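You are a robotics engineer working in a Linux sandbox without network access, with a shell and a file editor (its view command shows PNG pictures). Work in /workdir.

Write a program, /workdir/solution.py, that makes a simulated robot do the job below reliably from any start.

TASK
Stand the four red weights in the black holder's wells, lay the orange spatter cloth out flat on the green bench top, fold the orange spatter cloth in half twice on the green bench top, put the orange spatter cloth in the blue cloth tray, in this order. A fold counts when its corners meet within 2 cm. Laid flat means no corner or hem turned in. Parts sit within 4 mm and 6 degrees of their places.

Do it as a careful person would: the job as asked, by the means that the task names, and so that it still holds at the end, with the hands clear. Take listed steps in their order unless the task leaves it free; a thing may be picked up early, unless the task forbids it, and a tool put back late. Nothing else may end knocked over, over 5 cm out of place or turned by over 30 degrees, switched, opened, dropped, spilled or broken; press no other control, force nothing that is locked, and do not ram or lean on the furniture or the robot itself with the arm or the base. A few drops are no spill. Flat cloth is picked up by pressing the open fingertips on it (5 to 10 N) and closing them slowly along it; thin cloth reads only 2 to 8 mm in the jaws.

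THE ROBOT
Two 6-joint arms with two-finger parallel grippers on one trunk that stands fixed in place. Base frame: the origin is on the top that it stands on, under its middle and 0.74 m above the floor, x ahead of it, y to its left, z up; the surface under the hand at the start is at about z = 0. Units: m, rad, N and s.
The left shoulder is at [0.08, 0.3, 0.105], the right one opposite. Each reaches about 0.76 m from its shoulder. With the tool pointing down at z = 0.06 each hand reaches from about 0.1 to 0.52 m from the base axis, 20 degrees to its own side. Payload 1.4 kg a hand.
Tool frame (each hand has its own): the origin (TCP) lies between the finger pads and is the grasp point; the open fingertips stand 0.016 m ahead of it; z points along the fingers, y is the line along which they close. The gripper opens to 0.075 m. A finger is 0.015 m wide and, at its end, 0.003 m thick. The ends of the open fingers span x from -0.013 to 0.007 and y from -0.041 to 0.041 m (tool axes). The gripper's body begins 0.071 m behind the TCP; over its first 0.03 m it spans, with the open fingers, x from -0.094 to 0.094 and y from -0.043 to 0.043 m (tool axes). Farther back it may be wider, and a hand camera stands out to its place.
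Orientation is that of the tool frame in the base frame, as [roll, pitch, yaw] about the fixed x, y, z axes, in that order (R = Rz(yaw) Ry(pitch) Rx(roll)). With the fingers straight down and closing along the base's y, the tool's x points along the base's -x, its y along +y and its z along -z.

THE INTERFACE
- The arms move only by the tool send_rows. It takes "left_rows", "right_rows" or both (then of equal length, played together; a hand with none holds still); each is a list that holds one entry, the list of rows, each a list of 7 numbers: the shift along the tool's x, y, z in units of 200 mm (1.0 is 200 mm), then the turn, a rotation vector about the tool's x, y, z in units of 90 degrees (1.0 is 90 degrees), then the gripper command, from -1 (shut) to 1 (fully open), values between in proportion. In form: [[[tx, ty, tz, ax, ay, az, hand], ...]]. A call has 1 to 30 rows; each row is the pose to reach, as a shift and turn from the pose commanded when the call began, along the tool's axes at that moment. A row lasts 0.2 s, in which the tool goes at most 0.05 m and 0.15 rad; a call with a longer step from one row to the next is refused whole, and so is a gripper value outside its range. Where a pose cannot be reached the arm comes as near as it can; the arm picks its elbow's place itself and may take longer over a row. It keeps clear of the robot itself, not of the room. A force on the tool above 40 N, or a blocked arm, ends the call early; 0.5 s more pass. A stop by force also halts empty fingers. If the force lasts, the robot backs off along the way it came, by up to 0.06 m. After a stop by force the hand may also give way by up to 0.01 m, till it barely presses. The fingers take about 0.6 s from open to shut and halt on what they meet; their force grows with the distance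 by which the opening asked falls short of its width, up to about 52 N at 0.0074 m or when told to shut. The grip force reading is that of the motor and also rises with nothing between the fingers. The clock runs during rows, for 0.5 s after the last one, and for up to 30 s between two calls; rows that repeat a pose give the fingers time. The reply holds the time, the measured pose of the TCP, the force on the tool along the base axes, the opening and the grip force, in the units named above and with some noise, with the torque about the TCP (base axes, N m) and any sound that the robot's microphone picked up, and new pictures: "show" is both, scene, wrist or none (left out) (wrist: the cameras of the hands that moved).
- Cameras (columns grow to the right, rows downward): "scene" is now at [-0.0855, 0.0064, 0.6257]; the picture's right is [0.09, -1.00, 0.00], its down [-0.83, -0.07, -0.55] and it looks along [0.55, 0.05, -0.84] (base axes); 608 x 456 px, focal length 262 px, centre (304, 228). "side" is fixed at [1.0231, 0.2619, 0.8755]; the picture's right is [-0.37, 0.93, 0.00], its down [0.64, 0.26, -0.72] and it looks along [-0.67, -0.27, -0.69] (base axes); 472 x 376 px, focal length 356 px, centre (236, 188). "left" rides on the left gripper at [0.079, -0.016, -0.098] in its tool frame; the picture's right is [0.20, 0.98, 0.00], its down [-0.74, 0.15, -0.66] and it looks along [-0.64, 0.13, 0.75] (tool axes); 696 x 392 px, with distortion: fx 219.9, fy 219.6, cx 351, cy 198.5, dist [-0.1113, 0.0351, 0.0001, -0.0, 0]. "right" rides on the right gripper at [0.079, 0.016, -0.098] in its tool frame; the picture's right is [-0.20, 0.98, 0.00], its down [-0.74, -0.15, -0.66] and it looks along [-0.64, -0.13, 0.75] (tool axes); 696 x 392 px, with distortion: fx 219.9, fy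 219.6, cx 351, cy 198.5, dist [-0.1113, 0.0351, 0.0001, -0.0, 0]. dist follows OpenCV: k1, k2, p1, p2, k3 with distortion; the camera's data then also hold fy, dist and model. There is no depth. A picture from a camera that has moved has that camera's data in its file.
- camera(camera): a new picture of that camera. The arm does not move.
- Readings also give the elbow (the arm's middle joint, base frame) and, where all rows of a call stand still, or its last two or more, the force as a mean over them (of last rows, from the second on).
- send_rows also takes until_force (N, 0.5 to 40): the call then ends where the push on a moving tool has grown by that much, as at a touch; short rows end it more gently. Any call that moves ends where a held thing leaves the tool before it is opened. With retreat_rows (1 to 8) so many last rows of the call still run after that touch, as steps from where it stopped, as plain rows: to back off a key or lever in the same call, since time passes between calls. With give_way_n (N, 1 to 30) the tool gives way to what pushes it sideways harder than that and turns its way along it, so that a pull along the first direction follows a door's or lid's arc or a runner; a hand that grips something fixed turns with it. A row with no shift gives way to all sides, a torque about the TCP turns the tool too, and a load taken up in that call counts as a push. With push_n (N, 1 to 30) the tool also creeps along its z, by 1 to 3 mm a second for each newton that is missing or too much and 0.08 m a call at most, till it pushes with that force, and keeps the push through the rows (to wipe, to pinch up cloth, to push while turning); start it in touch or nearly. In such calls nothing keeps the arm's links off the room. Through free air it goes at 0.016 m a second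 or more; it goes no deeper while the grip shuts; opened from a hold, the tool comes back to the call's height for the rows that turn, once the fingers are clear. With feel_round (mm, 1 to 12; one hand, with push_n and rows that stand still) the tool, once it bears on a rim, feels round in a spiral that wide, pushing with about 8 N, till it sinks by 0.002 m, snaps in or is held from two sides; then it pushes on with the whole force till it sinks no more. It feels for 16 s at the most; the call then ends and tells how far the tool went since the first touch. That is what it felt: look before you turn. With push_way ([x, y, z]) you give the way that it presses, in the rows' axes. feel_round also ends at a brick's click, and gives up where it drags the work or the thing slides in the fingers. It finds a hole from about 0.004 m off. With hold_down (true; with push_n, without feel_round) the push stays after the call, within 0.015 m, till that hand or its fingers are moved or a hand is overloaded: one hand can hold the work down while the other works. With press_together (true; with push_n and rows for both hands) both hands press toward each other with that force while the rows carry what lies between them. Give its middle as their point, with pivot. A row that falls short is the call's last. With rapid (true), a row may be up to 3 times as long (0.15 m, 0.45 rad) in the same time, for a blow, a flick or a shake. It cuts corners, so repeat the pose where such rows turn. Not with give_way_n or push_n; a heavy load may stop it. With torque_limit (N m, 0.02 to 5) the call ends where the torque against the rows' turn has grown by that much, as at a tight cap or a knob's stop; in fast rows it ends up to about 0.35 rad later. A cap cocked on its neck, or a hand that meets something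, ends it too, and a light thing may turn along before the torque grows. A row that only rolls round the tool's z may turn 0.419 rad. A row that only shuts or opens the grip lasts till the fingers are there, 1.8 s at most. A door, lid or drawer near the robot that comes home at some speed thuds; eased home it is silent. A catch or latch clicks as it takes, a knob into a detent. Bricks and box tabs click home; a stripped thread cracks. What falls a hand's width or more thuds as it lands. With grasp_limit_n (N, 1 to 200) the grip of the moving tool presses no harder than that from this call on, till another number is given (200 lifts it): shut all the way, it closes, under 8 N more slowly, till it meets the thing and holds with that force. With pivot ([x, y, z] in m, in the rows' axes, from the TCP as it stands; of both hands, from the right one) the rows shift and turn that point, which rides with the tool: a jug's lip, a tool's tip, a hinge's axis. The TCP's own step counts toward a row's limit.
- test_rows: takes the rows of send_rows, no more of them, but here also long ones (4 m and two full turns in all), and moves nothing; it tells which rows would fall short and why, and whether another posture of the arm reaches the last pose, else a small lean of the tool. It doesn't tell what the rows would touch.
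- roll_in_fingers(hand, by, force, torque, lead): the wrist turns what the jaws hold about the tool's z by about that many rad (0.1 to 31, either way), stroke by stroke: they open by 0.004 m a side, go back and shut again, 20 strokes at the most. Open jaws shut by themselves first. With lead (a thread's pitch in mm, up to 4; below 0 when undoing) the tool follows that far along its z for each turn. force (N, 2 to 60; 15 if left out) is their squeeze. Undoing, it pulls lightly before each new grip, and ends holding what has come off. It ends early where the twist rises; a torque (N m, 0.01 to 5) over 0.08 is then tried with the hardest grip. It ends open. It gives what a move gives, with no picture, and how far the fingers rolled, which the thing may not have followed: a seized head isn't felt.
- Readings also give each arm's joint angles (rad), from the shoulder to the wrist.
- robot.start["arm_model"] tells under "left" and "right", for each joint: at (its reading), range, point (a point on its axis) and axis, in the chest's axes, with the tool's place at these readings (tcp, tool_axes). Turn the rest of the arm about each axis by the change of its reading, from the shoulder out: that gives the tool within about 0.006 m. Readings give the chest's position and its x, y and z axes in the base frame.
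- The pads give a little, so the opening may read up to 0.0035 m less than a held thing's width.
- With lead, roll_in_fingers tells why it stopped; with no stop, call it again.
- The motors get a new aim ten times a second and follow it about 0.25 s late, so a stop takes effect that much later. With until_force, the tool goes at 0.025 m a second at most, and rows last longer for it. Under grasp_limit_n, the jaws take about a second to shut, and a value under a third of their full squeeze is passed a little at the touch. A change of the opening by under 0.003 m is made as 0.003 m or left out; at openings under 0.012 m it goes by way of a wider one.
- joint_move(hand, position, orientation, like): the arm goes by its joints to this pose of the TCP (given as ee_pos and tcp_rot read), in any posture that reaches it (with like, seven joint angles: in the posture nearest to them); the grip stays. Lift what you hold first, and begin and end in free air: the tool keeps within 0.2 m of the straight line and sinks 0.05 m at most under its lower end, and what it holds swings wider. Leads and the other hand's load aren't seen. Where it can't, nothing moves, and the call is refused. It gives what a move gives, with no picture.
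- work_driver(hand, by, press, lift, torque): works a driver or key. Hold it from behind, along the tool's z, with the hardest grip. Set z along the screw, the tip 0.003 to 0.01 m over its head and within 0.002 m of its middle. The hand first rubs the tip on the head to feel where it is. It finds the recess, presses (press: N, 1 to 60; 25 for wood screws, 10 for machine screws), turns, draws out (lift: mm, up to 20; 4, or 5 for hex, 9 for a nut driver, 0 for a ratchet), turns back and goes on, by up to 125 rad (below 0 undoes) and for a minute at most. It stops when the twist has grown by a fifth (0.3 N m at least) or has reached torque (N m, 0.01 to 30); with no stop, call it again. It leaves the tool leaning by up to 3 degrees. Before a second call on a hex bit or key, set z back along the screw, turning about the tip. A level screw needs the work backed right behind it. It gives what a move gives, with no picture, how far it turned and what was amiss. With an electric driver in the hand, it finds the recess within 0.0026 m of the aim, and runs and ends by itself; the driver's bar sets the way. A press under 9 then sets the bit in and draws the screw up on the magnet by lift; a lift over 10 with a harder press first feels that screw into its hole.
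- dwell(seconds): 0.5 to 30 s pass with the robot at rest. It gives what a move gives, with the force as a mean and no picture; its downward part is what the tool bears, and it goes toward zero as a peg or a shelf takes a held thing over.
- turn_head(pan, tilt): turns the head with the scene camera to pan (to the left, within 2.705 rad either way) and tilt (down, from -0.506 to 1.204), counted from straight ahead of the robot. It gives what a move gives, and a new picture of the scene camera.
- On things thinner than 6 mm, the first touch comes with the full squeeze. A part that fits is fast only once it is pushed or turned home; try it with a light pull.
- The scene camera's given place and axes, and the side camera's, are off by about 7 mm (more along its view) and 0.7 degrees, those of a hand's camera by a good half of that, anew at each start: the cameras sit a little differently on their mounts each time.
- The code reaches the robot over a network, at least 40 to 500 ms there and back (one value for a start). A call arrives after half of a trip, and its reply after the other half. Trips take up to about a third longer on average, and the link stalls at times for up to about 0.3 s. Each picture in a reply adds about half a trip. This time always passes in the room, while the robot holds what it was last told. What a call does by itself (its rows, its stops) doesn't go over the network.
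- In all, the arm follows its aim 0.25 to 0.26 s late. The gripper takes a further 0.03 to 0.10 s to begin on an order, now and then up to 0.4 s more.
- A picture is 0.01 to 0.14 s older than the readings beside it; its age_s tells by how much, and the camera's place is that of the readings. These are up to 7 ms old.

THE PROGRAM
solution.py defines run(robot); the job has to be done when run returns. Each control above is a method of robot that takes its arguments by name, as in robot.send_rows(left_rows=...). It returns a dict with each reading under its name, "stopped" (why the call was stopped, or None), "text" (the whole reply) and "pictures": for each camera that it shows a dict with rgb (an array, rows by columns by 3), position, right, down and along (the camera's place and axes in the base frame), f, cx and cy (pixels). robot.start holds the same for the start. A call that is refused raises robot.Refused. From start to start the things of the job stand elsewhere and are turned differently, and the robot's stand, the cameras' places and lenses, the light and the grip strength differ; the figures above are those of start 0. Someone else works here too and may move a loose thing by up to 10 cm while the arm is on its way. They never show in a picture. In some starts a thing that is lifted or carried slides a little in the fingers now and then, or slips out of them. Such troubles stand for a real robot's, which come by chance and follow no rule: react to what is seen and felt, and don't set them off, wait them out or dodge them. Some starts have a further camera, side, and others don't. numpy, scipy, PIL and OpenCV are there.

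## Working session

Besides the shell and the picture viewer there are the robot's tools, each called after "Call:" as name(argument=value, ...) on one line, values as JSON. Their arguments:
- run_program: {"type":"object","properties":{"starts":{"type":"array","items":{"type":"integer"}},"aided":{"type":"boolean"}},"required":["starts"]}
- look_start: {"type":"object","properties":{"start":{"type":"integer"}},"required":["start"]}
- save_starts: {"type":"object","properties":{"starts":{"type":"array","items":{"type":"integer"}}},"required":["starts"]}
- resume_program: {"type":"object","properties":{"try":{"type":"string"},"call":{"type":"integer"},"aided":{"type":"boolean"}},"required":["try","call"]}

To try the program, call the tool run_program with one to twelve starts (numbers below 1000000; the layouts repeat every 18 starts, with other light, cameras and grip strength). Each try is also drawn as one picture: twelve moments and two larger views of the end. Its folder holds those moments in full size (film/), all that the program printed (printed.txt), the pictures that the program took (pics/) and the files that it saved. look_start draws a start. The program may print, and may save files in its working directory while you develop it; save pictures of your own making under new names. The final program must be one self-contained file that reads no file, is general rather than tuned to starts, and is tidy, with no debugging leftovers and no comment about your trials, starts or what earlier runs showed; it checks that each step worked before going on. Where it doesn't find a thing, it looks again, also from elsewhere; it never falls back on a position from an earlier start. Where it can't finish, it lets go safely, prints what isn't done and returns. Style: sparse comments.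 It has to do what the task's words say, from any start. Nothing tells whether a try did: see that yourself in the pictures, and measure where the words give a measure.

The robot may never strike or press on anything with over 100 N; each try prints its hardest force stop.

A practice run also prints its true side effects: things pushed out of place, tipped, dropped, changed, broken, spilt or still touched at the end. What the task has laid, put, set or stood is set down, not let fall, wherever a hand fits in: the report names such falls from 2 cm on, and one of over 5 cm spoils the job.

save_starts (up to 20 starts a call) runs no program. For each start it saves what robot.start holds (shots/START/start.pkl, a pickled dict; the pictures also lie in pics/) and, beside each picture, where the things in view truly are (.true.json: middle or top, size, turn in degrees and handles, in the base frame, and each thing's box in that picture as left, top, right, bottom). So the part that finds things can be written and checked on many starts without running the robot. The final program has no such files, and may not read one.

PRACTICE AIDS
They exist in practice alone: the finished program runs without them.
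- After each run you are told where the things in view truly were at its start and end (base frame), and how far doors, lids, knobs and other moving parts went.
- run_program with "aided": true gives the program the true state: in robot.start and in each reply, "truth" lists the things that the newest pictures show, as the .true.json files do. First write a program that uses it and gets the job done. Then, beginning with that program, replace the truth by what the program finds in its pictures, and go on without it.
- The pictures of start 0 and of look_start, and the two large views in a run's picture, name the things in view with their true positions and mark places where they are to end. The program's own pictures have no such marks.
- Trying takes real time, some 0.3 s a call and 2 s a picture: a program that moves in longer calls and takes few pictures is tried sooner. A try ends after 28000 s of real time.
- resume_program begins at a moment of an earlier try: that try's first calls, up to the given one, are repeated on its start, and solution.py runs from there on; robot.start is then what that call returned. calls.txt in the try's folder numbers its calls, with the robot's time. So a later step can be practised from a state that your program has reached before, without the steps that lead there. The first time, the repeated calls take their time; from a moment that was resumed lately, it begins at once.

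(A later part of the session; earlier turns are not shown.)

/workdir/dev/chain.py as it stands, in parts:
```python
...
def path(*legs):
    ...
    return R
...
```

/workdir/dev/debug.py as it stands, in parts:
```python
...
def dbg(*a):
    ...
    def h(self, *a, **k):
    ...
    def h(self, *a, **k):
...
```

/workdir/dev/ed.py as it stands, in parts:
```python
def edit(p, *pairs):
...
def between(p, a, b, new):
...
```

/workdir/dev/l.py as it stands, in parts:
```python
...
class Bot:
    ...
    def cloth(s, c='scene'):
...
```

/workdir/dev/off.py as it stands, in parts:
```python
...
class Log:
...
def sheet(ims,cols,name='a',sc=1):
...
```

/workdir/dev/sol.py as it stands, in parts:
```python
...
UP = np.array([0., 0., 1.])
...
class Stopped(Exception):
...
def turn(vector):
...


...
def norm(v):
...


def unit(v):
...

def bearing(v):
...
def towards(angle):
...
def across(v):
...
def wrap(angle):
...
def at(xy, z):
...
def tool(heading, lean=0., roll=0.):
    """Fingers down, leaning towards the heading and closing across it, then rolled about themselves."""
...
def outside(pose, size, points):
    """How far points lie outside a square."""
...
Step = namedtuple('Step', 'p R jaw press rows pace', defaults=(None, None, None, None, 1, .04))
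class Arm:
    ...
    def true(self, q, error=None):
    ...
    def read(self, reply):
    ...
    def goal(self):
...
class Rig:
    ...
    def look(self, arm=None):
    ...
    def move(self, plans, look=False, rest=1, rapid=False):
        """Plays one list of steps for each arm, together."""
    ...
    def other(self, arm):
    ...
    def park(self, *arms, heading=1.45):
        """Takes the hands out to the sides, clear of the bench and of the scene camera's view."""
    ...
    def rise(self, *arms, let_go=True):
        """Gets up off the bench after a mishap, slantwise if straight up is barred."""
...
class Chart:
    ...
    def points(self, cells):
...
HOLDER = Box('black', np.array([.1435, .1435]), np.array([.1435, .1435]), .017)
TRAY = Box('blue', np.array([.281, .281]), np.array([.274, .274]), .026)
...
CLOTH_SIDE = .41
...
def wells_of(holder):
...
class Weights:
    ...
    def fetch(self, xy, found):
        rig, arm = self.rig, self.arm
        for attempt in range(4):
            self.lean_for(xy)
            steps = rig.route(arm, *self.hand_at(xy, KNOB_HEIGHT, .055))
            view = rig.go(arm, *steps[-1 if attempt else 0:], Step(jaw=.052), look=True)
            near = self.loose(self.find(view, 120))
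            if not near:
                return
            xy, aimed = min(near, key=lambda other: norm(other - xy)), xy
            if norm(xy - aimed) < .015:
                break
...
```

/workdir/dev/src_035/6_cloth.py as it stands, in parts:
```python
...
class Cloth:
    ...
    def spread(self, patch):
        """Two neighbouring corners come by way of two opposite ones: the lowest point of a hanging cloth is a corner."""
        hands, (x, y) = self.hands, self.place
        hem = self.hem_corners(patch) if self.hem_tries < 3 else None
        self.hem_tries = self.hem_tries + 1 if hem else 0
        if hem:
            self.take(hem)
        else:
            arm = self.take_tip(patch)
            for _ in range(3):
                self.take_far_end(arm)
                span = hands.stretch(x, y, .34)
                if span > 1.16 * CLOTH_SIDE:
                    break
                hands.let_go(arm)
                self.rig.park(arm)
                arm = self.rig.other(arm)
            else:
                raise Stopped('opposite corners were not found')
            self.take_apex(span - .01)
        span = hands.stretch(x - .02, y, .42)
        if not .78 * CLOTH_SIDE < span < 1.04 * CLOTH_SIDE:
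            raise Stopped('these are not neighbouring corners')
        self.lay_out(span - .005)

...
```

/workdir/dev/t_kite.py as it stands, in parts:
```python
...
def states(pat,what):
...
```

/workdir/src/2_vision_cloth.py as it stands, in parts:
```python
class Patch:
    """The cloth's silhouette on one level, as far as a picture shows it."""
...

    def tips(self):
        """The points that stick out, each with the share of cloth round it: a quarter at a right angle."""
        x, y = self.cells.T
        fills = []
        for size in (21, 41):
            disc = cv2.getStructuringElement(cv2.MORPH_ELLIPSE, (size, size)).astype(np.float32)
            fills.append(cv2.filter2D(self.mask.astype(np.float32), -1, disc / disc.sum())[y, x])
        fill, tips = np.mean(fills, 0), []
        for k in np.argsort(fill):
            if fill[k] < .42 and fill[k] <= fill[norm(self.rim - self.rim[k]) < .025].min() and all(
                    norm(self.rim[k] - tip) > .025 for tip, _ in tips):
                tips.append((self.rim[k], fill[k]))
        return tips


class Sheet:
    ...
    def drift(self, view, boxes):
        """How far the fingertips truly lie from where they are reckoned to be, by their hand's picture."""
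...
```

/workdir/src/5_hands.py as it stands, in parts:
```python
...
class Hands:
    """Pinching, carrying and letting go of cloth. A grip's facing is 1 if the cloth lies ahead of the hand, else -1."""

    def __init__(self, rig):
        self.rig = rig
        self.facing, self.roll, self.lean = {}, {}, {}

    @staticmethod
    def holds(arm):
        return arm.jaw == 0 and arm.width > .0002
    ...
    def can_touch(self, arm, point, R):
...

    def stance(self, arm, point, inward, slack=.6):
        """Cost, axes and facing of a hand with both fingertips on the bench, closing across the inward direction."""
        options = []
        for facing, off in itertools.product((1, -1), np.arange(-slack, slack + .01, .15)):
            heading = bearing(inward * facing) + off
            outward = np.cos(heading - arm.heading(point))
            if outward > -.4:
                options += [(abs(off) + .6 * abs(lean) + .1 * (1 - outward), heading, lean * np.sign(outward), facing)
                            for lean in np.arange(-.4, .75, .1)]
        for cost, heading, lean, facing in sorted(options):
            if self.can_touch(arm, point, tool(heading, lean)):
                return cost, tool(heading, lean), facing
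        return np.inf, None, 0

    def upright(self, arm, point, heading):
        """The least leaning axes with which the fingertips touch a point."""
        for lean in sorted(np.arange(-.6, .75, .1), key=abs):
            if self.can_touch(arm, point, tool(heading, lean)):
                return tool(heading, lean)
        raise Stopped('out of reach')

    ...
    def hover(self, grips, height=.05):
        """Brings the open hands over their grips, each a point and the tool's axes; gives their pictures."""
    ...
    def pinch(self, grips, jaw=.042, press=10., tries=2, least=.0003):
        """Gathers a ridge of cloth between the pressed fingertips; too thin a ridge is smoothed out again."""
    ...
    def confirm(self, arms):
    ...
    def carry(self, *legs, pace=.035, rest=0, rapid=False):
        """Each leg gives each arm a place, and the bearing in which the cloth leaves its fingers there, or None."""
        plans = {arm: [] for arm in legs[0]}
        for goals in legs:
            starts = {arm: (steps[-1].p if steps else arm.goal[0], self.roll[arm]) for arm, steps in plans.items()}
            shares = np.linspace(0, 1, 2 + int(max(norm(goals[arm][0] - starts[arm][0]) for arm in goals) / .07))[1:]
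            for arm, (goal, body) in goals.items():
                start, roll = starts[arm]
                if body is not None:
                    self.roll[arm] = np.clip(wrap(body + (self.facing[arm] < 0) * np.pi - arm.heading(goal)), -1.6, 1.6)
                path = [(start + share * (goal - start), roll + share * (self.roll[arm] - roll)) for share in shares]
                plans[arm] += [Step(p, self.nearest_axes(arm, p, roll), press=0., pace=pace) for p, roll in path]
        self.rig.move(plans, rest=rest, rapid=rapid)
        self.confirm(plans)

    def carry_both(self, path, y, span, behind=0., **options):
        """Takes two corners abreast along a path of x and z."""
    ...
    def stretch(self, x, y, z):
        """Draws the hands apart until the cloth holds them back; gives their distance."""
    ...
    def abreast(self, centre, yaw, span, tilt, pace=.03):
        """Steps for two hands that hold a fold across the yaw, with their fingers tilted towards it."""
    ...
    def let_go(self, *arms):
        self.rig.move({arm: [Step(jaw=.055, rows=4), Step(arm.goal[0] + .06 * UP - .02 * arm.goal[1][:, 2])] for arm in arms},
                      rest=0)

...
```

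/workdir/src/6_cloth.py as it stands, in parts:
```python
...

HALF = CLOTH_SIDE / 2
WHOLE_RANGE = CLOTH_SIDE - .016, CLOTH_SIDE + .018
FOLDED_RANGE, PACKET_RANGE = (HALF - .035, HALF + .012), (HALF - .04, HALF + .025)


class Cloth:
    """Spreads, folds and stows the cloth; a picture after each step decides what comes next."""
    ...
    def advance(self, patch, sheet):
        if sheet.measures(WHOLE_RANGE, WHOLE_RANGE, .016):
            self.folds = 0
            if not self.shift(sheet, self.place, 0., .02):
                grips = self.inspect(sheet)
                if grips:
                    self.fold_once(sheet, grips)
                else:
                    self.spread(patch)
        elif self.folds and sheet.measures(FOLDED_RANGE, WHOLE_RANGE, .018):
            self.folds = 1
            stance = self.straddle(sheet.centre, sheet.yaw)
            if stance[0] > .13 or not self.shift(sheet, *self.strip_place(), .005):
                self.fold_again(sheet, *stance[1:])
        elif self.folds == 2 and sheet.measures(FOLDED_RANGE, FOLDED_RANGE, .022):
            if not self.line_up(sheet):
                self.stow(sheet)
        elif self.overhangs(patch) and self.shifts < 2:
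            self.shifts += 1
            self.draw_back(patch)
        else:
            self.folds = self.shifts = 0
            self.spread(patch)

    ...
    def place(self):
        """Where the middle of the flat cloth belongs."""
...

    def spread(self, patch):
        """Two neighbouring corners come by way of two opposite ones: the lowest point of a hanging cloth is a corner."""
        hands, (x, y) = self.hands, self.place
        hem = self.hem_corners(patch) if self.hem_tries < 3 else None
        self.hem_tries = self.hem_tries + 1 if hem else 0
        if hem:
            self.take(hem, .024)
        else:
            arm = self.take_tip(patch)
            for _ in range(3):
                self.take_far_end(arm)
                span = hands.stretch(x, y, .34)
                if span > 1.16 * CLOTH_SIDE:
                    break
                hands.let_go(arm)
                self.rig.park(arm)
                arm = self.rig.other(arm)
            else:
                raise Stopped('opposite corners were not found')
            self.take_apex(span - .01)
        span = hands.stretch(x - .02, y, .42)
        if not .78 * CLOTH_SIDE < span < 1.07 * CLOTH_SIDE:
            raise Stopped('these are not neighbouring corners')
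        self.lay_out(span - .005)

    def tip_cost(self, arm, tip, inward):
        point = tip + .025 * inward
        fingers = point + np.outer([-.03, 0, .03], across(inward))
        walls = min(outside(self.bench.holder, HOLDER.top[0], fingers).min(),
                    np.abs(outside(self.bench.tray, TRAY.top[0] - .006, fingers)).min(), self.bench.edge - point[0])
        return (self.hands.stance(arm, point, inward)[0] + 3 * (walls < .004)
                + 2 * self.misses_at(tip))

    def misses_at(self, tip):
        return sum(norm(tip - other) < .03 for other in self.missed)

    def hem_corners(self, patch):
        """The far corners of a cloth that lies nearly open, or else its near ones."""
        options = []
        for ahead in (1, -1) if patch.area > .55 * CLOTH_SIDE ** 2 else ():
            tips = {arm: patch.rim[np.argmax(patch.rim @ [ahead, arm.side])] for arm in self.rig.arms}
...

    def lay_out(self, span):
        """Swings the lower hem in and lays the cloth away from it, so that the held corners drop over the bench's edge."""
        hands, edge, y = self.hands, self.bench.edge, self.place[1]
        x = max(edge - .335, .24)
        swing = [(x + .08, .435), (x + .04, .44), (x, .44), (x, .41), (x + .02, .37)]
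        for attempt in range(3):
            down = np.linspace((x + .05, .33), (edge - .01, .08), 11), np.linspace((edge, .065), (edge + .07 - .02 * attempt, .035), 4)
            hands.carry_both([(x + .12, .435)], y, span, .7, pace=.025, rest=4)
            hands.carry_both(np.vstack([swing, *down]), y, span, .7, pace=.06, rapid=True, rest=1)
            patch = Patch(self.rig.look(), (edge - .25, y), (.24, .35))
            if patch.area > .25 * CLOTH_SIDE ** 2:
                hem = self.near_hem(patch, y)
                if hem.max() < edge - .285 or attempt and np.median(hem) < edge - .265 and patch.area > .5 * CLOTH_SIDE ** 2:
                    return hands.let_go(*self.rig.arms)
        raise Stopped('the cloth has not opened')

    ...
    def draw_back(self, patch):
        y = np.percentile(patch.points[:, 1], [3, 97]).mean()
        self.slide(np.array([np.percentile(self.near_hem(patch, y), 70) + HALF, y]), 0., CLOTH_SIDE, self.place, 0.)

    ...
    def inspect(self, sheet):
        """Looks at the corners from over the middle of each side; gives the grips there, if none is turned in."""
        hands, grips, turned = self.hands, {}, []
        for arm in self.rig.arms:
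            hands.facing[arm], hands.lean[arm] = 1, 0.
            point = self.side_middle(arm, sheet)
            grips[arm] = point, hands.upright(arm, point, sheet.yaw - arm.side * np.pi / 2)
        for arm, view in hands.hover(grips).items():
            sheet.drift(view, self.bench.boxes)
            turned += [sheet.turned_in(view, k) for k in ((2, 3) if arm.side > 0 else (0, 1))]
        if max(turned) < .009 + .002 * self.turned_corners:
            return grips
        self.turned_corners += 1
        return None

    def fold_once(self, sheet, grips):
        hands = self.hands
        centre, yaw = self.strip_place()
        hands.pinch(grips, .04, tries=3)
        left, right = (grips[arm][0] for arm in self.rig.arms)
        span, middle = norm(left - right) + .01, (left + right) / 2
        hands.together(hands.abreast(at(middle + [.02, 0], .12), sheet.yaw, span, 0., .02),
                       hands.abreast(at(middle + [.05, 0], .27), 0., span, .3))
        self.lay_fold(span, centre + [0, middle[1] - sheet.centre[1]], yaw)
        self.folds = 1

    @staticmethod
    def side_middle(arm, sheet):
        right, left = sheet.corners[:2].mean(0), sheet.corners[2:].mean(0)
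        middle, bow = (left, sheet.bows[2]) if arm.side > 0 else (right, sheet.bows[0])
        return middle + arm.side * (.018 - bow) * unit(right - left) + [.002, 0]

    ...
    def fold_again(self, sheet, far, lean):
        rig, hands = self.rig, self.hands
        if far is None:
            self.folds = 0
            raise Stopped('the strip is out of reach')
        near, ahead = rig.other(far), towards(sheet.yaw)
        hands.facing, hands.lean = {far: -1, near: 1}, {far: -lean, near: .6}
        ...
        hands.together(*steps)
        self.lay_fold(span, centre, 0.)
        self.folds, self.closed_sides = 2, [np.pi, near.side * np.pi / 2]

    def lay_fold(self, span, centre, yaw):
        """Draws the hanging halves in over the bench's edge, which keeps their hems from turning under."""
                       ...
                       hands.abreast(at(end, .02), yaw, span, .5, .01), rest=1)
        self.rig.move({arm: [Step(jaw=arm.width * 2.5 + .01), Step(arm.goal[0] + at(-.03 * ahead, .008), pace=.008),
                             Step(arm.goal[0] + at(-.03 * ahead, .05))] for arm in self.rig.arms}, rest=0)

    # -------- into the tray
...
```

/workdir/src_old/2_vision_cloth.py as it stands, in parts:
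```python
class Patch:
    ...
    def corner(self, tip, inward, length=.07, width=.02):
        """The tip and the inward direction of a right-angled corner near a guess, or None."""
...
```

View /workdir/view/a.png

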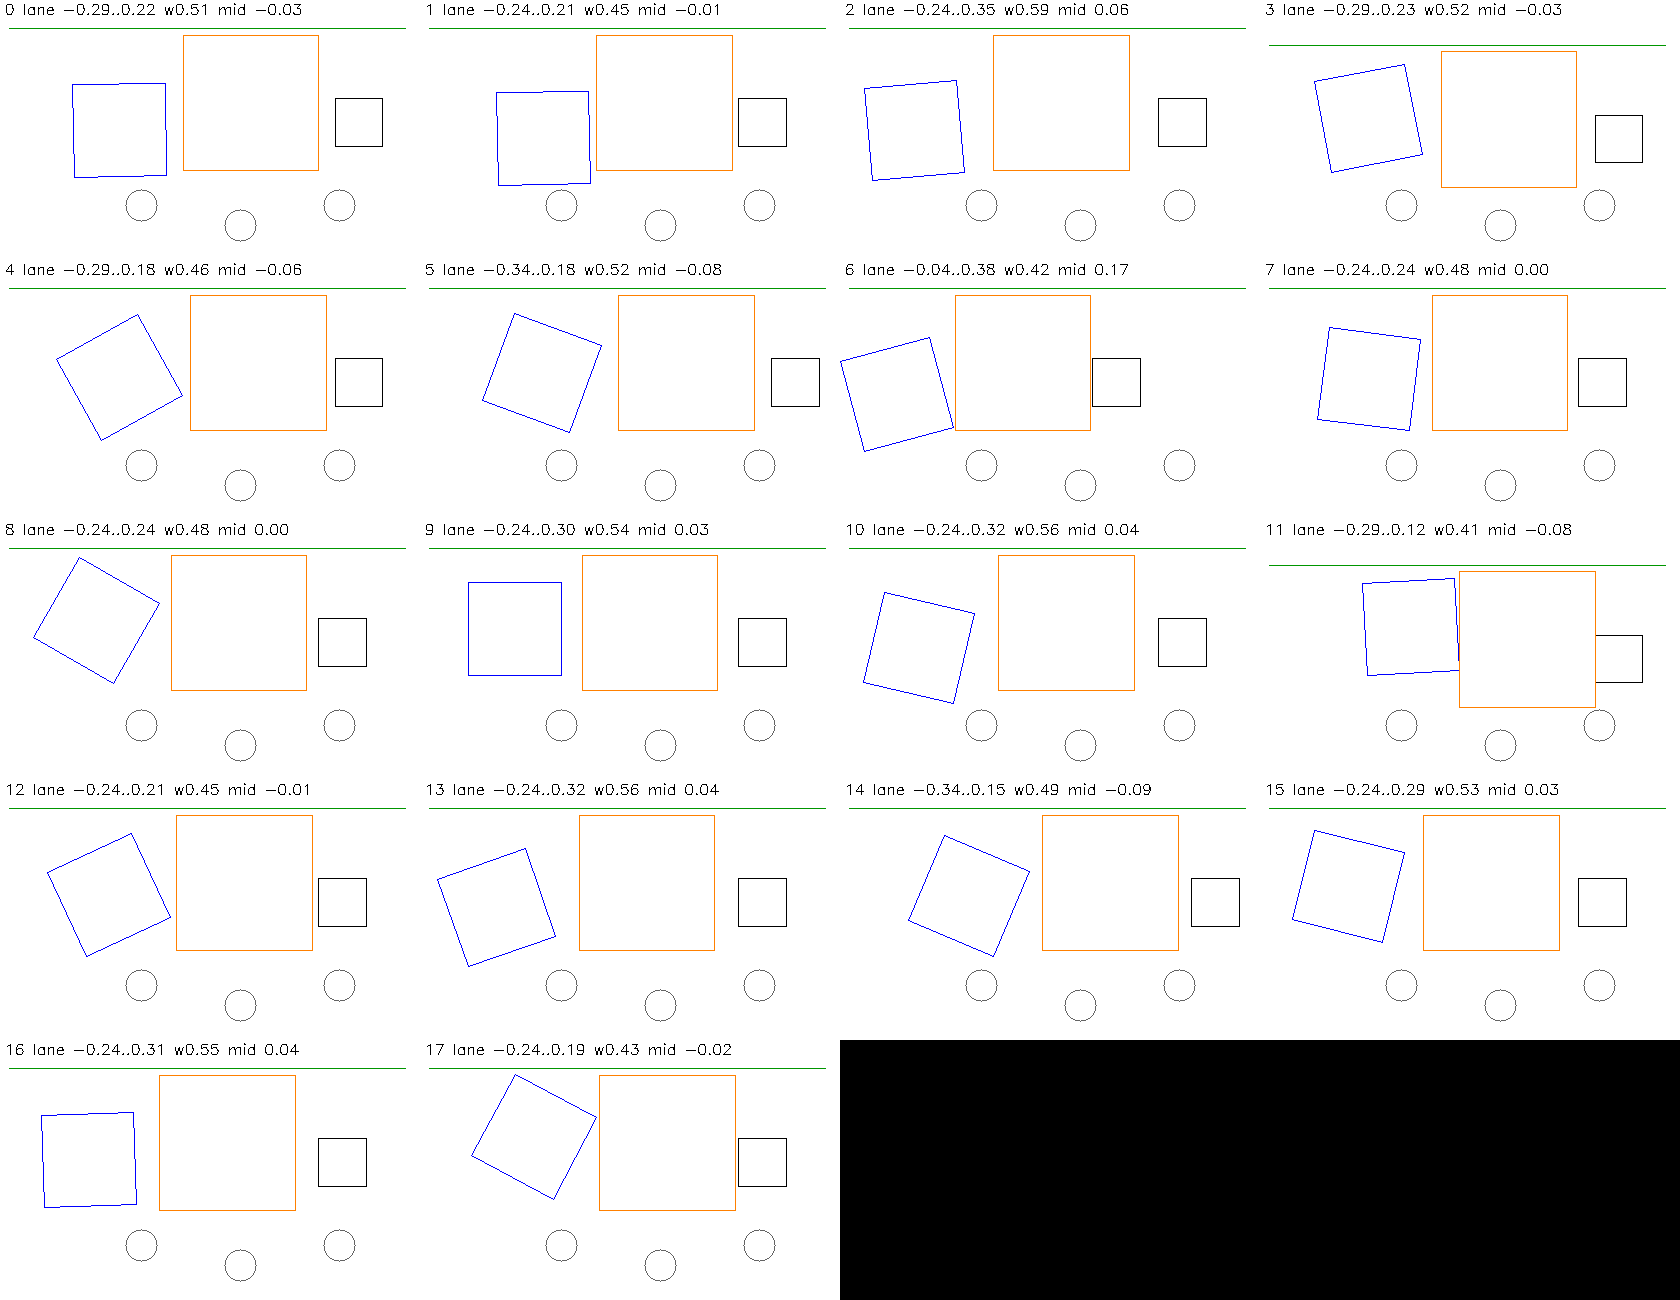

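```bash
cd /workdir/runs; for r in $(ls -d 0[0-3]* | cut -c1-3 | sort -u); do n=0; ok=0; slip=0; for d in ${r}_start*; do [ -f $d/dbg.txt ] || continue; if grep -q "> fetch" $d/dbg.txt; then n=$((n+1)); grep -q "WEIGHTS" $d/dbg.txt && ok=$((ok+1)); grep -qE "left the tool|slipped" <(sed '/WEIGHTS/q' $d/dbg.txt) && slip=$((slip+1)); fi; done; [ $n -gt 0 ] && echo $r n=$n ok=$ok slip=$slip; done; sed -n 1,200p 037_start119/dbg.txt | grep -vE "fit" | cut -c1-170 | sed -n 18,60p
```

```text
007 n=3 ok=0 slip=1
008 n=4 ok=0 slip=0
031 n=6 ok=6 slip=0
032 n=12 ok=11 slip=0
037 n=12 ok=10 slip=4
[39 93] > fetch [[ 0.2788 -0.2431] [[ 0.4511 -0.3395] [ 0.4412 -0.2455] [ 0.3984 -0.4392] [ 0.2788 -0.2431]]] 
[43 104] > seat [0] 
[46 111] > straighten [] 
[49 119] > straighten [] 
[54 132] > straighten [] 
[55 136] > set_aside [] 
[60 146] > fetch [[ 0.3984 -0.4384] [[ 0.4512 -0.3412] [ 0.4412 -0.2454] [ 0.3984 -0.4384] [ 0.3218 -0.5402]]] 
[64 158] > seat [3] 
[68 167] > check [view 3] 
[68 167] < check True
[70 170] > fetch [[ 0.3218 -0.5392] [[ 0.4511 -0.3395] [ 0.4412 -0.2453] [ 0.3218 -0.5392] [ 0.2186 -0.3213]]] 
[74 180] STOPPED stopped in row 6 (right hand): the held thing left the tool; the commanded pose is now the measured one
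[74 180] !! Stopped stopped in row 6 (right hand): the held thing left the tool; the commanded pose is now the measured one
[74 180] RECOVER stopped in row 6 (right hand): the held thing left the tool; the commanded pose is now the measured one
[78 185] > fetch [[ 0.3256 -0.5423] [[ 0.4511 -0.3392] [ 0.4412 -0.2454] [ 0.3256 -0.5423] [ 0.2186 -0.321 ]]] 
[82 196] > seat [0] 
[85 203] > check [view 0] 
[85 203] < check False
[87 205] > fetch [[ 0.2223 -0.4037] [[ 0.4512 -0.3408] [ 0.4412 -0.2454] [ 0.2223 -0.4037] [ 0.2186 -0.3211]]] 
[88 208] > check [view 0] 
[88 208] < check False
[88 208] > pull_out [[ 0.2252 -0.4014]] 
[90 213] > set_aside [] 
[95 224] > fetch [[ 0.3371 -0.5053] [[ 0.4511 -0.3395] [ 0.4412 -0.2458] [ 0.3371 -0.5053] [ 0.2186 -0.3211]]] 
[99 234] > seat [0] 
[103 243] > check [view 0] 
[103 243] < check False
[105 246] > fetch [[ 0.2223 -0.4046] [[ 0.4511 -0.34  ] [ 0.4412 -0.2453] [ 0.2223 -0.4046] [ 0.2186 -0.3213]]] 
[106 249] > check [view 0] 
[106 249] < check False
[106 249] > pull_out [[ 0.2249 -0.4021]] 
[108 253] > set_aside [] 
[113 264] > fetch [[ 0.3409 -0.5051] [[ 0.4511 -0.3395] [ 0.4412 -0.2455] [ 0.3409 -0.5051] [ 0.2186 -0.3211]]] 
[117 274] STOPPED stopped in row 6 (right hand): the held thing left the tool; the commanded pose is now the measured one
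[117 274] !! Stopped stopped in row 6 (right hand): the held thing left the tool; the commanded pose is now the measured one
[117 274] RECOVER stopped in row 6 (right hand): the held thing left the tool; the commanded pose is now the measured one
[121 279] > fetch [[ 0.345  -0.5171] [[ 0.4511 -0.3393] [ 0.4412 -0.2453] [ 0.345  -0.5171] [ 0.2186 -0.3211]]] 
[125 290] > seat [0] 
[128 297] > check [view 0] 
[128 297] < check False
[130 300] > fetch [[ 0.2223 -0.4043] [[ 0.4511 -0.3398] [ 0.4412 -0.2458] [ 0.2223 -0.4043] [ 0.2186 -0.3211]]] 
[131 303] > check [view 0] 
[131 303] < check False
```

```bash
cd /workdir/dev; cat t_seat.py | head -40; python3 - <<'E'
from off import *
L=Log('../runs/037_start119'); print(L.holder, wells_of(L.holder))
last=None
for i,e in enumerate(L.log):
    T=[t for t in e['reply'].get('truth',[]) if 'weight' in t['name']]
    if not T or e['n']>135: continue
    p=e['reply'].get('right_ee_pos'); 
    if p is None: continue
    t=min(T,key=lambda t:norm(np.array(t['centre'][:2])-p[:2]))
    if 'right' in e['reply'].get('pictures',{}): print(e['n'],np.round(p,3),'w %.4f'%e['reply']['right_width'],t['centre'],t['tilt'])
E
grep -E "left the tool|slipped" ../runs/037*/dbg.txt | grep STOPPED | cut -c1-120
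```

```text
from off import *
from lay import LAY
import re
rows=[]
for d in sorted(sum((glob.glob('/workdir/runs/'+a) for a in sys.argv[1:]),[])):
    L=Log(d); s=int(d.split('start')[-1]); txt=open(d+'/dbg.txt').read(); wells=wells_of(LAY[s%18]['holder']); A=L.rig.right
    E={e['n']:e for e in L.log}
    for m in re.finditer(r'\[(\d+) \d+\] > seat \[(\d)\]',txt):
        n,k=int(m.group(1)),int(m.group(2)); n+=1
        while n in E and E[n]['reply'].get('pictures'): n+=1
        def w(e):
            W=[t for t in e['reply'].get('truth',[]) if 'weight' in t['name']]
            return min(W,key=lambda t:norm(np.array(t['centre'][:2])-wells[k])) if W else None
        def p(e): A.error=e['arms']['right']['error']; return A.true(e['arms']['right']['q'])[0]
        a,b=w(E[n-1]),w(E[n])
        if a is None or b is None: continue
        out=unit(wells[k]-A.base); off=(np.array(a['centre'][:2])-wells[k])*1000; mv=1000*(p(E[n])-p(E[n-1]))
        rows.append((d[-11:],k,n-int(m.group(1))-1,off@out,off@across(out),a['centre'][2]*1000,mv[:2]@out,mv[:2]@across(out),mv[2],b['centre'][2]*1000,b.get('tilt')))
for r in rows:
    if r[9]>30 or abs(r[3])>2.2 or abs(r[4])>2.2: print('%s k%d looks %d off %.1f %.1f z %.0f | moved %.1f %.1f %.1f -> z %.0f tilt %s'%r)
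X=np.array([r[1:10] for r in rows]); print(len(X),'mean',X.mean(0).round(1),'sd',X.std(0).round(1))
for k in range(4): print(k,X[X[:,0]==k].mean(0).round(1),X[X[:,0]==k].std(0).round(1))
[ 0.2596 -0.3614  0.0024] [[ 0.2232 -0.398 ]
 [ 0.2962 -0.3978]
 [ 0.296  -0.3248]
 [ 0.223  -0.325 ]]
5 [ 0.336 -0.416  0.074] w 0.0750 [0.4, -0.439, 0.023] 0
6 [ 0.233 -0.384  0.12 ] w 0.0750 [0.274, -0.233, 0.023] 0
7 [ 0.242 -0.357  0.099] w 0.0750 [0.274, -0.233, 0.023] 0
8 [ 0.251 -0.358  0.101] w 0.0750 [0.274, -0.233, 0.023] 0
9 [ 0.264 -0.281  0.118] w 0.0750 [0.274, -0.233, 0.023] 0
12 [ 0.264 -0.222  0.097] w 0.0520 [0.274, -0.233, 0.023] 0
20 [ 0.218 -0.326  0.099] w 0.0520 [0.201, -0.319, 0.028] 81
23 [ 0.225 -0.329  0.098] w 0.0450 [0.201, -0.319, 0.028] 81
31 [ 0.217 -0.325  0.099] w 0.0515 [0.212, -0.335, 0.027] 82
37 [ 0.289 -0.219  0.083] w 0.0452 [0.276, -0.244, 0.02] 90
40 [ 0.27  -0.235  0.097] w 0.0522 [0.276, -0.244, 0.02] 90
44 [ 0.219 -0.405  0.062] w 0.0175 [0.21, -0.406, 0.036] 91
45 [ 0.222 -0.404  0.064] w 0.0175 [0.213, -0.405, 0.037] 91
48 [ 0.22  -0.404  0.064] w 0.0175 [0.21, -0.405, 0.038] 91
51 [ 0.222 -0.403  0.063] w 0.0175 [0.213, -0.404, 0.037] 91
52 [ 0.22  -0.405  0.064] w 0.0175 [0.211, -0.406, 0.038] 91
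53 [ 0.22  -0.403  0.064] w 0.0175 [0.211, -0.404, 0.038] 91
58 [ 0.327 -0.539  0.084] w 0.0447 [0.309, -0.539, 0.017] 108
61 [ 0.394 -0.439  0.101] w 0.0517 [0.4, -0.439, 0.023] 0
65 [ 0.222 -0.326  0.066] w 0.0208 [0.222, -0.321, 0.042] 1
66 [ 0.224 -0.329  0.064] w 0.0208 [0.224, -0.324, 0.041] 0
68 [ 0.222 -0.327  0.095] w 0.0450 [0.222, -0.324, 0.028] 0
71 [ 0.317 -0.545  0.101] w 0.0520 [0.309, -0.539, 0.017] 108
79 [ 0.32  -0.548  0.1  ] w 0.0520 [0.311, -0.541, 0.017] 108
83 [ 0.22  -0.404  0.068] w 0.0175 [0.209, -0.403, 0.043] 92
85 [ 0.22  -0.402  0.098] w 0.0452 [0.212, -0.411, 0.028] 82
88 [ 0.217 -0.409  0.098] w 0.0522 [0.212, -0.411, 0.028] 82
93 [ 0.354 -0.51   0.084] w 0.0452 [0.326, -0.506, 0.017] 108
96 [ 0.332 -0.51   0.097] w 0.0522 [0.326, -0.506, 0.017] 108
100 [ 0.22  -0.403  0.068] w 0.0175 [0.21, -0.404, 0.043] 92
101 [ 0.22  -0.405  0.069] w 0.0175 [0.211, -0.406, 0.044] 92
103 [ 0.218 -0.402  0.099] w 0.0450 [0.213, -0.412, 0.028] 81
106 [ 0.217 -0.41   0.1  ] w 0.0520 [0.213, -0.412, 0.028] 81
111 [ 0.355 -0.511  0.085] w 0.0452 [0.329, -0.506, 0.017] 108
114 [ 0.336 -0.509  0.098] w 0.0522 [0.329, -0.506, 0.017] 108
122 [ 0.339 -0.521  0.101] w 0.0515 [0.329, -0.515, 0.017] 108
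126 [ 0.221 -0.405  0.067] w 0.0175 [0.213, -0.406, 0.044] 92
128 [ 0.22  -0.403  0.097] w 0.0452 [0.212, -0.412, 0.028] 82
131 [ 0.217 -0.41   0.099] w 0.0522 [0.212, -0.412, 0.028] 82
../runs/037_start114/dbg.txt:[199 544] STOPPED stopped in row 10 (left hand): the held thing left the tool; the commande
../runs/037_start119/dbg.txt:[15 41] STOPPED stopped in row 10 (right hand): the held thing left the tool; the commanded
../runs/037_start119/dbg.txt:[26 64] STOPPED stopped in row 3 (right hand): the held thing left the tool; the commanded 
../runs/037_start119/dbg.txt:[74 180] STOPPED stopped in row 6 (right hand): the held thing left the tool; the commanded
../runs/037_start119/dbg.txt:[117 274] STOPPED stopped in row 6 (right hand): the held thing left the tool; the commande
../runs/037_start121/dbg.txt:[37 98] STOPPED stopped in row 8 (right hand): the held thing left the tool; the commanded 
../runs/037_start122/dbg.txt:[46 128] STOPPED stopped in row 7 (right hand): the held thing left the tool; the commanded
../runs/037_start124/dbg.txt:[158 436] STOPPED stopped in row 8 (right hand): the held thing left the tool; the commande
../runs/037_start125/dbg.txt:[62 157] STOPPED stopped in row 2 (right hand): the held thing left the tool; the commanded
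```

```bash
cd /workdir; cp -r src dev/src_037; cd dev; cat > /tmp/p1.py <<'E'
from ed import *
edit('src/5_hands.py',
('''    """Pinching, carrying and letting go of cloth. A grip's facing is 1 if the cloth lies ahead of the hand, else -1."""''',
 '''    """Pinching, carrying and letting go of cloth."""'''),
('''        self.facing, self.roll, self.lean = {}, {}, {}
''','''        self.roll, self.lean = {}, {}
        self.twist = {}  # a held corner: from the way in which the cloth leaves the fingers to the hand's heading
        self.facing = {}  # a held fold: 1 if the cloth lies ahead of the hand, else -1
'''),
('''wrap(body + (self.facing[arm] < 0) * np.pi - arm.heading(goal))''','''wrap(body + self.twist[arm] - arm.heading(goal))'''),
('''        self.rig.move({arm: [Step(jaw=.055, rows=4), Step(arm.goal[0] + .06 * UP - .02 * arm.goal[1][:, 2])] for arm in arms},
                      rest=0)''',
'''        self.rig.move({arm: [Step(jaw=.055, rows=4), Step(arm.goal[0] + .04 * UP - .04 * arm.goal[1][:, 2])] for arm in arms},
                      rest=0)'''))
between('src/5_hands.py','    def stance(','    def upright(','''    def stance(self, arm, point, ridge, slack):
        """Cost and axes of a hand with both fingertips on the bench, to raise a ridge of about this bearing."""
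        options = []
        for reverse, off in itertools.product((0, np.pi), np.arange(-slack, slack + .01, .15)):
            heading = ridge + reverse + off
            outward = np.cos(heading - arm.heading(point))
            if outward > -.4:
                options += [(abs(off) + .6 * abs(lean) + .1 * (1 - outward) + 20 * (.025 - spare), spare, heading,
                             lean * np.sign(outward)) for lean in np.arange(-.4, .75, .1) for spare in (0., .025)]
        for cost, spare, heading, lean in sorted(options):
            R = tool(heading, lean)
            if self.can_touch(arm, point + spare * unit(point - arm.base), R) and self.can_touch(arm, point, R):
                return cost, R
        return np.inf, None

''')

between('src/6_cloth.py','    def spread(self','    def lay_out(','''    def spread(self, patch):
        """Two neighbouring corners come by way of two opposite ones: the lowest point of a hanging cloth is a corner."""
        hands, (x, y) = self.hands, self.place
        hem = self.hem_corners(patch) if self.hem_tries < 3 else None
        self.hem_tries = self.hem_tries + 1 if hem else 0
        if hem:
            self.take(hem, flat=True)
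        else:
            arm = self.take_tip(patch)
            for _ in range(4):
                self.take_far_end(arm)
                span = hands.stretch(x, y, .34)
                if span > 1.16 * CLOTH_SIDE:
                    break
                hands.let_go(arm)
                self.rig.park(arm)
                arm = self.rig.other(arm)
            else:
                raise Stopped('opposite corners were not found')
            self.take_apex(span - .01)
        span = hands.stretch(x - .02, y, .42)
        if not .72 * CLOTH_SIDE < span < 1.07 * CLOTH_SIDE:
            raise Stopped('these are not neighbouring corners')
        self.lay_out(span - .005)

    def grip_near(self, arm, tip, inward, flat):
        """The best pinch at a tip. A flat corner creases most readily alongside one of its hems."""
        misses = sum(norm(tip - other) < .03 for other in self.missed)
        deeper, options = .007 * min(2, misses), []
        for skew in (-1, 1) if flat else (0,):
            ridge = towards(bearing(inward) + skew * np.pi / 4)
            offset = (.017 + deeper) * ridge - skew * (.029 + deeper) * across(ridge) if flat else (.035 + deeper) * inward
            cost, axes = self.hands.stance(arm, tip + offset, bearing(ridge), .15 if flat else .6)
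            fingers = tip + offset + np.outer([-.03, 0, .03], across(ridge))
            walls = min(outside(self.bench.holder, HOLDER.top[0], fingers).min(), self.bench.edge + .005 - fingers[:, 0].max(),
                        np.abs(outside(self.bench.tray, TRAY.top[0] - .006, fingers)).min())
            options.append(Grip(cost + 3 * (walls < .004) + 2 * misses, tip, inward, offset, axes))
        return min(options, key=lambda grip: grip.cost)

    def hem_corners(self, patch):
        """The far corners of a cloth that lies nearly open, or else its near ones."""
        options = []
        for ahead in (1, -1) if patch.area > .55 * CLOTH_SIDE ** 2 else ():
            tips = {arm: patch.rim[np.argmax(patch.rim @ [ahead, arm.side])] for arm in self.rig.arms}
            span = norm(np.subtract(*tips.values()))
            if -.025 < span - CLOTH_SIDE < .03:
                grips = {arm: self.grip_near(arm, tip, patch.inward(tip), True) for arm, tip in tips.items()}
                liking = ahead * (-1 if self.hem_tries == 2 else 1)
                options.append((20 * abs(span - CLOTH_SIDE) - liking + sum(grip.cost for grip in grips.values()), grips))
        cost, grips = min(options, key=lambda option: option[0], default=(np.inf, None))
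        return grips if cost < 3.5 else None

    def take_tip(self, patch):
        middle = patch.points.mean(0)
        tips = sorted(((fill - 2 * norm(tip - middle), tip, patch.inward(tip)) for tip, fill in patch.tips()),
                      key=lambda option: option[0])[:5] + [(1., middle, towards(0.))]
        options = [(rank + .08 * (arm is self.bench.holder_arm), arm, self.grip_near(arm, tip, inward, patch.is_corner(tip)))
                   for rank, tip, inward in tips for arm in self.rig.arms]
        _, arm, grip = min(options, key=lambda option: option[0] + .15 * option[2].cost)
        self.take({arm: grip})
        return arm

    def take(self, grips):
        """Pinches just inside each tip, as the hand's own picture shows it."""
        hands = self.hands
        self.missed += [grip.tip for grip in grips.values()]
        if any(grip.axes is None for grip in grips.values()):
            raise Stopped('out of reach')
        poses = {arm: (grip.tip + grip.offset, grip.axes) for arm, grip in grips.items()}
        for arm, view in hands.hover(poses).items():
            grip = grips[arm]
            patch = Patch(view, grip.tip, (.11, .11))
            if not len(patch.points) or norm(patch.points - poses[arm][0]).min() > .02:
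                raise Stopped('the cloth is not where it was')
            tips = [tip for tip, _ in patch.tips() if norm(tip - grip.tip) < .03 and patch.inward(tip) @ grip.inward > .5]
            if tips:
                tip = min(tips, key=lambda tip: norm(tip - grip.tip))
                change = bearing(patch.inward(tip)) - bearing(grip.inward)
                poses[arm] = tip + turn(UP * change)[:2, :2] @ grip.offset, grip.axes
            hands.twist[arm] = bearing(-grip.axes[:, 0]) - bearing(grip.inward)
        hands.pinch(poses, .04)
        del self.missed[-len(grips):]

    def take_second(self, arm, tip, patch, flat):
        """Takes a tip while the other hand holds on; tells whether that worked."""
        rig = self.rig
        try:
            self.take({arm: self.grip_near(arm, tip, patch.inward(tip), flat)})
            return True
        except Stopped:
            self.hands.confirm([rig.other(arm)])
            if arm.adrift or arm.goal[0][2] < .1:
                rig.rise(arm)
                rig.park(arm)
            return False

    def take_far_end(self, arm):
        """Lets the cloth hang from one hand and draws it out along the bench; the other hand takes its end."""
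        hands, length = self.hands, .55
        x = self.bench.edge - .04 * (arm is self.bench.tray_arm)
        top = np.array([x - .17, np.clip(self.place[1], -.04, .07) - .1 * arm.side, .52])
        hands.carry({arm: (at(.7 * arm.goal[0] + .3 * top, .22), None)})
        for _ in range(4):
            end = np.array([x - .08, top[1] + .95 * length * arm.side, .33 * length])
            hands.carry({arm: (top, None)}, rest=4)
            hands.carry({arm: (at(top, .93 * length), None)}, {arm: (end, -arm.side * np.pi / 2)}, rest=1)
            patch = Patch(self.rig.look())
            rim = patch.rim[(end[1] - patch.rim[:, 1]) * arm.side > .12]
            if len(rim):
                tip = rim[np.argmax(norm(rim - end[:2]))]
                if self.take_second(self.rig.other(arm), tip, patch, patch.is_corner(tip)):
                    return
            length = np.clip(norm(at(tip, 0) - end) if len(rim) else 0., .34, .55)
        raise Stopped('no second corner could be taken')

    def take_apex(self, span):
        """Draws the doubled triangle in over the bench's edge; one hand lets go and takes the upper corner at its apex."""
        hands, edge, y = self.hands, self.bench.edge, self.place[1]
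        arm = min(self.rig.arms, key=lambda arm: abs(arm.base[1] - y + .03))
        y = np.clip(y, -.1, .14) - .02 * arm.side
        hands.carry_both([(edge - .03, .33), (edge + .035, .28), (edge + .035, .19)], y, span, pace=.03, rest=2)
        hands.carry_both([(edge - .06, .12), (.25, .1)], y, span, pace=.03)
        hands.carry({arm: (np.array([.23, y + .11 * arm.side, .04]), None)})
        hands.let_go(arm)
        self.rig.park(arm)
        for _ in range(3):
            patch = Patch(self.rig.look())
            rim = patch.rim[np.abs(patch.rim[:, 1] - y) < .2]
            if len(rim) and self.take_second(arm, rim[np.argmax(rim[:, 0])], patch, True):
                return
        raise Stopped('the third corner could not be taken')

''')
edit('src/6_cloth.py',
('self.take(hem, flat=True)','self.take(hem)'),
('''PACKET_RANGE = (HALF - .035, HALF + .012), (HALF - .04, HALF + .025)
''','''PACKET_RANGE = (HALF - .035, HALF + .012), (HALF - .04, HALF + .025)

Grip = namedtuple('Grip', 'cost tip inward offset axes')
'''),
('0., CLOTH_SIDE, self.place, 0.)','0., CLOTH_SIDE, self.place - [.015, 0], 0.)'),
('''            sheet.drift(view, self.bench.boxes)
            turned +=''','''            grips[arm] = grips[arm][0] - [1.2, 1.] * sheet.drift(view, self.bench.boxes), grips[arm][1]
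            turned +='''),
('* unit(right - left) + [.002, 0]','* unit(right - left) - [.0025, 0]'),
('''        self.lay_fold(span, centre + [0, middle[1] - sheet.centre[1]], yaw)
        self.folds = 1
''','''        self.folds = 1
        self.lay_fold(span, centre + [0, middle[1] - sheet.centre[1]], yaw)
'''),
('''        self.lay_fold(span, centre, 0.)
        self.folds, self.closed_sides = 2, [np.pi, near.side * np.pi / 2]
''','''        self.folds, self.closed_sides = 2, [np.pi, near.side * np.pi / 2]
        self.lay_fold(span, centre, 0.)
'''),
('''        self.rig.move({arm: [Step(jaw=arm.width * 2.5 + .01), Step(arm.goal[0] + at(-.03 * ahead, .008), pace=.008),
                             Step(arm.goal[0] + at(-.03 * ahead, .05))] for arm in self.rig.arms}, rest=0)
''','''        away = [hands.abreast(at(end - .03 * ahead, z), yaw, span, .5, pace) for z, pace in ((.028, .008), (.07, .04))]
        self.rig.move({arm: [Step(jaw=arm.width * 2.5 + .01), *(steps[arm] for steps in away)] for arm in self.rig.arms}, rest=0)
'''))
edit('src/2_vision_cloth.py',
('''    def tips(self):''','''    def is_corner(self, tip, radius=.06):
        """Whether a tip is as broad as a corner that lies flat."""
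        return (norm(self.points - tip) < radius).sum() * self.chart.cell ** 2 > .2 * np.pi * radius ** 2

    def tips(self):'''))
E
PYTHONPATH=. python3 /tmp/p1.py; grep -n "facing" ../src/*.py; python3 - <<'E'
import sys; sys.path.insert(0,'/workdir/dev')
from off import *
# fill at the far-end tips and first tips so far
import re
from t_kite import states
out=[]
for d,L,i in states('037*','end'):
    v=L.view(i,'scene'); p=Patch(v); n=L.log[i]['n']
    arm='left' if L.log[i]['arms']['left']['jaw']==0 else 'right'; A=getattr(L.rig,arm); h=A.true(L.log[i]['arms'][arm]['q'])[0]
    rim=p.rim[(h[1]-p.rim[:,1])*A.side>.15]
    tip=rim[np.argmax(norm(rim-h[:2]))]
    out.append(round((norm(p.points-tip)<.06).sum()*4e-6/(np.pi*.0036),2))
print(sorted(out))
E
```

```text
../src/5_hands.py:12:        self.facing = {}  # a held fold: 1 if the cloth lies ahead of the hand, else -1
../src/5_hands.py:151:            p, facing = np.array(centre) - at(arm.side * span / 2 * line, 0), self.facing[arm]
../src/5_hands.py:152:            options = [turn(at(line, 0) * (tilt + more)) @ tool(bearing(line * arm.side * facing), (self.lean[arm] + lean) * facing)
../src/6_cloth.py:283:            hands.facing[arm], hands.lean[arm] = 1, 0.
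../src/6_cloth.py:345:        hands.facing, hands.lean = {far: -1, near: 1}, {far: -lean, near: .6}
[np.float64(0.18), np.float64(0.18), np.float64(0.18), np.float64(0.2), np.float64(0.21), np.float64(0.21), np.float64(0.24), np.float64(0.25), np.float64(0.25), np.float64(0.26), np.float64(0.26), np.float64(0.26), np.float64(0.27), np.float64(0.27), np.float64(0.27), np.float64(0.27), np.float64(0.28), np.float64(0.28), np.float64(0.28), np.float64(0.28), np.float64(0.28), np.float64(0.29), np.float64(0.29), np.float64(0.29), np.float64(0.29), np.float64(0.3), np.float64(0.32), np.float64(0.32), np.float64(0.32), np.float64(0.35), np.float64(0.4), np.float64(0.4)]
```

```bash
cd /workdir/dev; cat > /tmp/p2.py <<'E'
from ed import *
between('src/2_vision_cloth.py','    def is_corner(','    def tips(','')
edit('src/6_cloth.py',
('''        """The best pinch at a tip. A flat corner creases most readily alongside one of its hems."""''',
 '''        """The best pinch at a tip. A flat corner creases best alongside a hem; after a miss the other way is tried."""'''),
('''        deeper, options = .007 * min(2, misses), []
''','''        flat, deeper, options = flat != misses % 2, .005 * min(3, misses), []
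'''),
('self.grip_near(arm, tip, inward, patch.is_corner(tip)))','self.grip_near(arm, tip, inward, patch.area > NEARLY_OPEN))'),
('''if patch.area > .55 * CLOTH_SIDE ** 2 else ():''','''if patch.area > NEARLY_OPEN else ():'''),
('''HALF = CLOTH_SIDE / 2
''','''HALF, NEARLY_OPEN = CLOTH_SIDE / 2, .55 * CLOTH_SIDE ** 2
'''),
('''        for _ in range(4):
            end = np''','''        for attempt in range(4):
            end = np'''),
('tip, patch, patch.is_corner(tip))','tip, patch, attempt % 2)'))
E
PYTHONPATH=. python3 /tmp/p2.py; ./build.sh dev/trace.py dev/e_all.py; python3 - <<'E'
import sys; sys.path.insert(0,'/workdir/dev')
from off import *
import re
# widths at weight grips, foot-fit counts, seat-fit counts
W=[];F=[];S=[]
for d in sorted(glob.glob('/workdir/runs/03[127]*')):
    if not os.path.exists(d+'/log.pkl'): continue
    txt=open(d+'/dbg.txt').read()
    if '> fetch' not in txt: continue
    L=Log(d); E={e['n']:e for e in L.log}
    ws=[]
    for m in re.finditer(r'\[(\d+) \d+\] > seat',txt):
        n=int(m.group(1)); T=[t for t in E[n+1]['reply'].get('truth',[]) if 'weight' in t['name']]; p=E[n]['reply']['right_ee_pos']
        t=min(T,key=lambda t:norm(np.array(t['centre'][:2])-p[:2])) if T else {'tilt':-1}
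        ws.append('%.1f%s'%(1000*E[n]['reply']['right_width'],'' if t['tilt']<8 else '(%d)'%t['tilt']))
    print(d[-12:],' '.join(ws))
E
```

```text
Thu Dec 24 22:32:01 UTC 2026
s/031_start1 21.1 21.1 21.1 21.1 21.1
/031_start11 21.1 21.1 21.1 21.1
/031_start16 21.0 21.0 21.0 21.0
s/031_start2 21.1 20.9 21.1 21.1
s/031_start4 21.0 21.0 20.9 21.0
s/031_start6 21.0 21.0 21.0 21.0
s/032_start0 21.2 21.2 21.2 21.2
s/032_start1 21.1 21.1 21.1 21.1 21.1 21.1
/032_start11 
/032_start17 21.1 21.0 20.2 21.0
s/032_start2 20.9 21.1 21.1 21.1
s/032_start3 21.1 21.1 21.1 21.1
s/032_start4 21.0 21.1 21.0 20.8
s/032_start5 21.0 20.9 21.0 21.1
s/032_start6 21.1 21.0 21.0 21.0
s/032_start7 21.1 21.1 20.9 20.9
s/032_start8 21.1 20.9 21.1 21.1
s/032_start9 21.1 21.1 21.1 21.1
037_start110 21.1 21.1 21.1 21.1
037_start111 21.2 21.2 21.2 21.2
037_start113 21.1 21.1 21.1 21.1
037_start114 21.1 21.1 21.1 21.1
037_start118 21.0 21.0 21.0 21.3
037_start119 17.5(91) 20.8 17.5(92) 17.5(92) 17.5(92) 17.3(93) 17.3(93) 17.5(93)
037_start120 21.0 21.0 21.1 21.1
037_start121 21.1 21.1 21.1 21.1
037_start122 20.9 21.1 20.9 20.9
037_start123 21.1 21.1 21.1 21.1
037_start124 21.1 21.1 21.1 21.1
037_start125 21.1 21.1 20.8(57) 17.5(90) 17.5(91) 17.2(92) 17.5(91) 17.5(91) 17.5(90) 17.8(90)
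```

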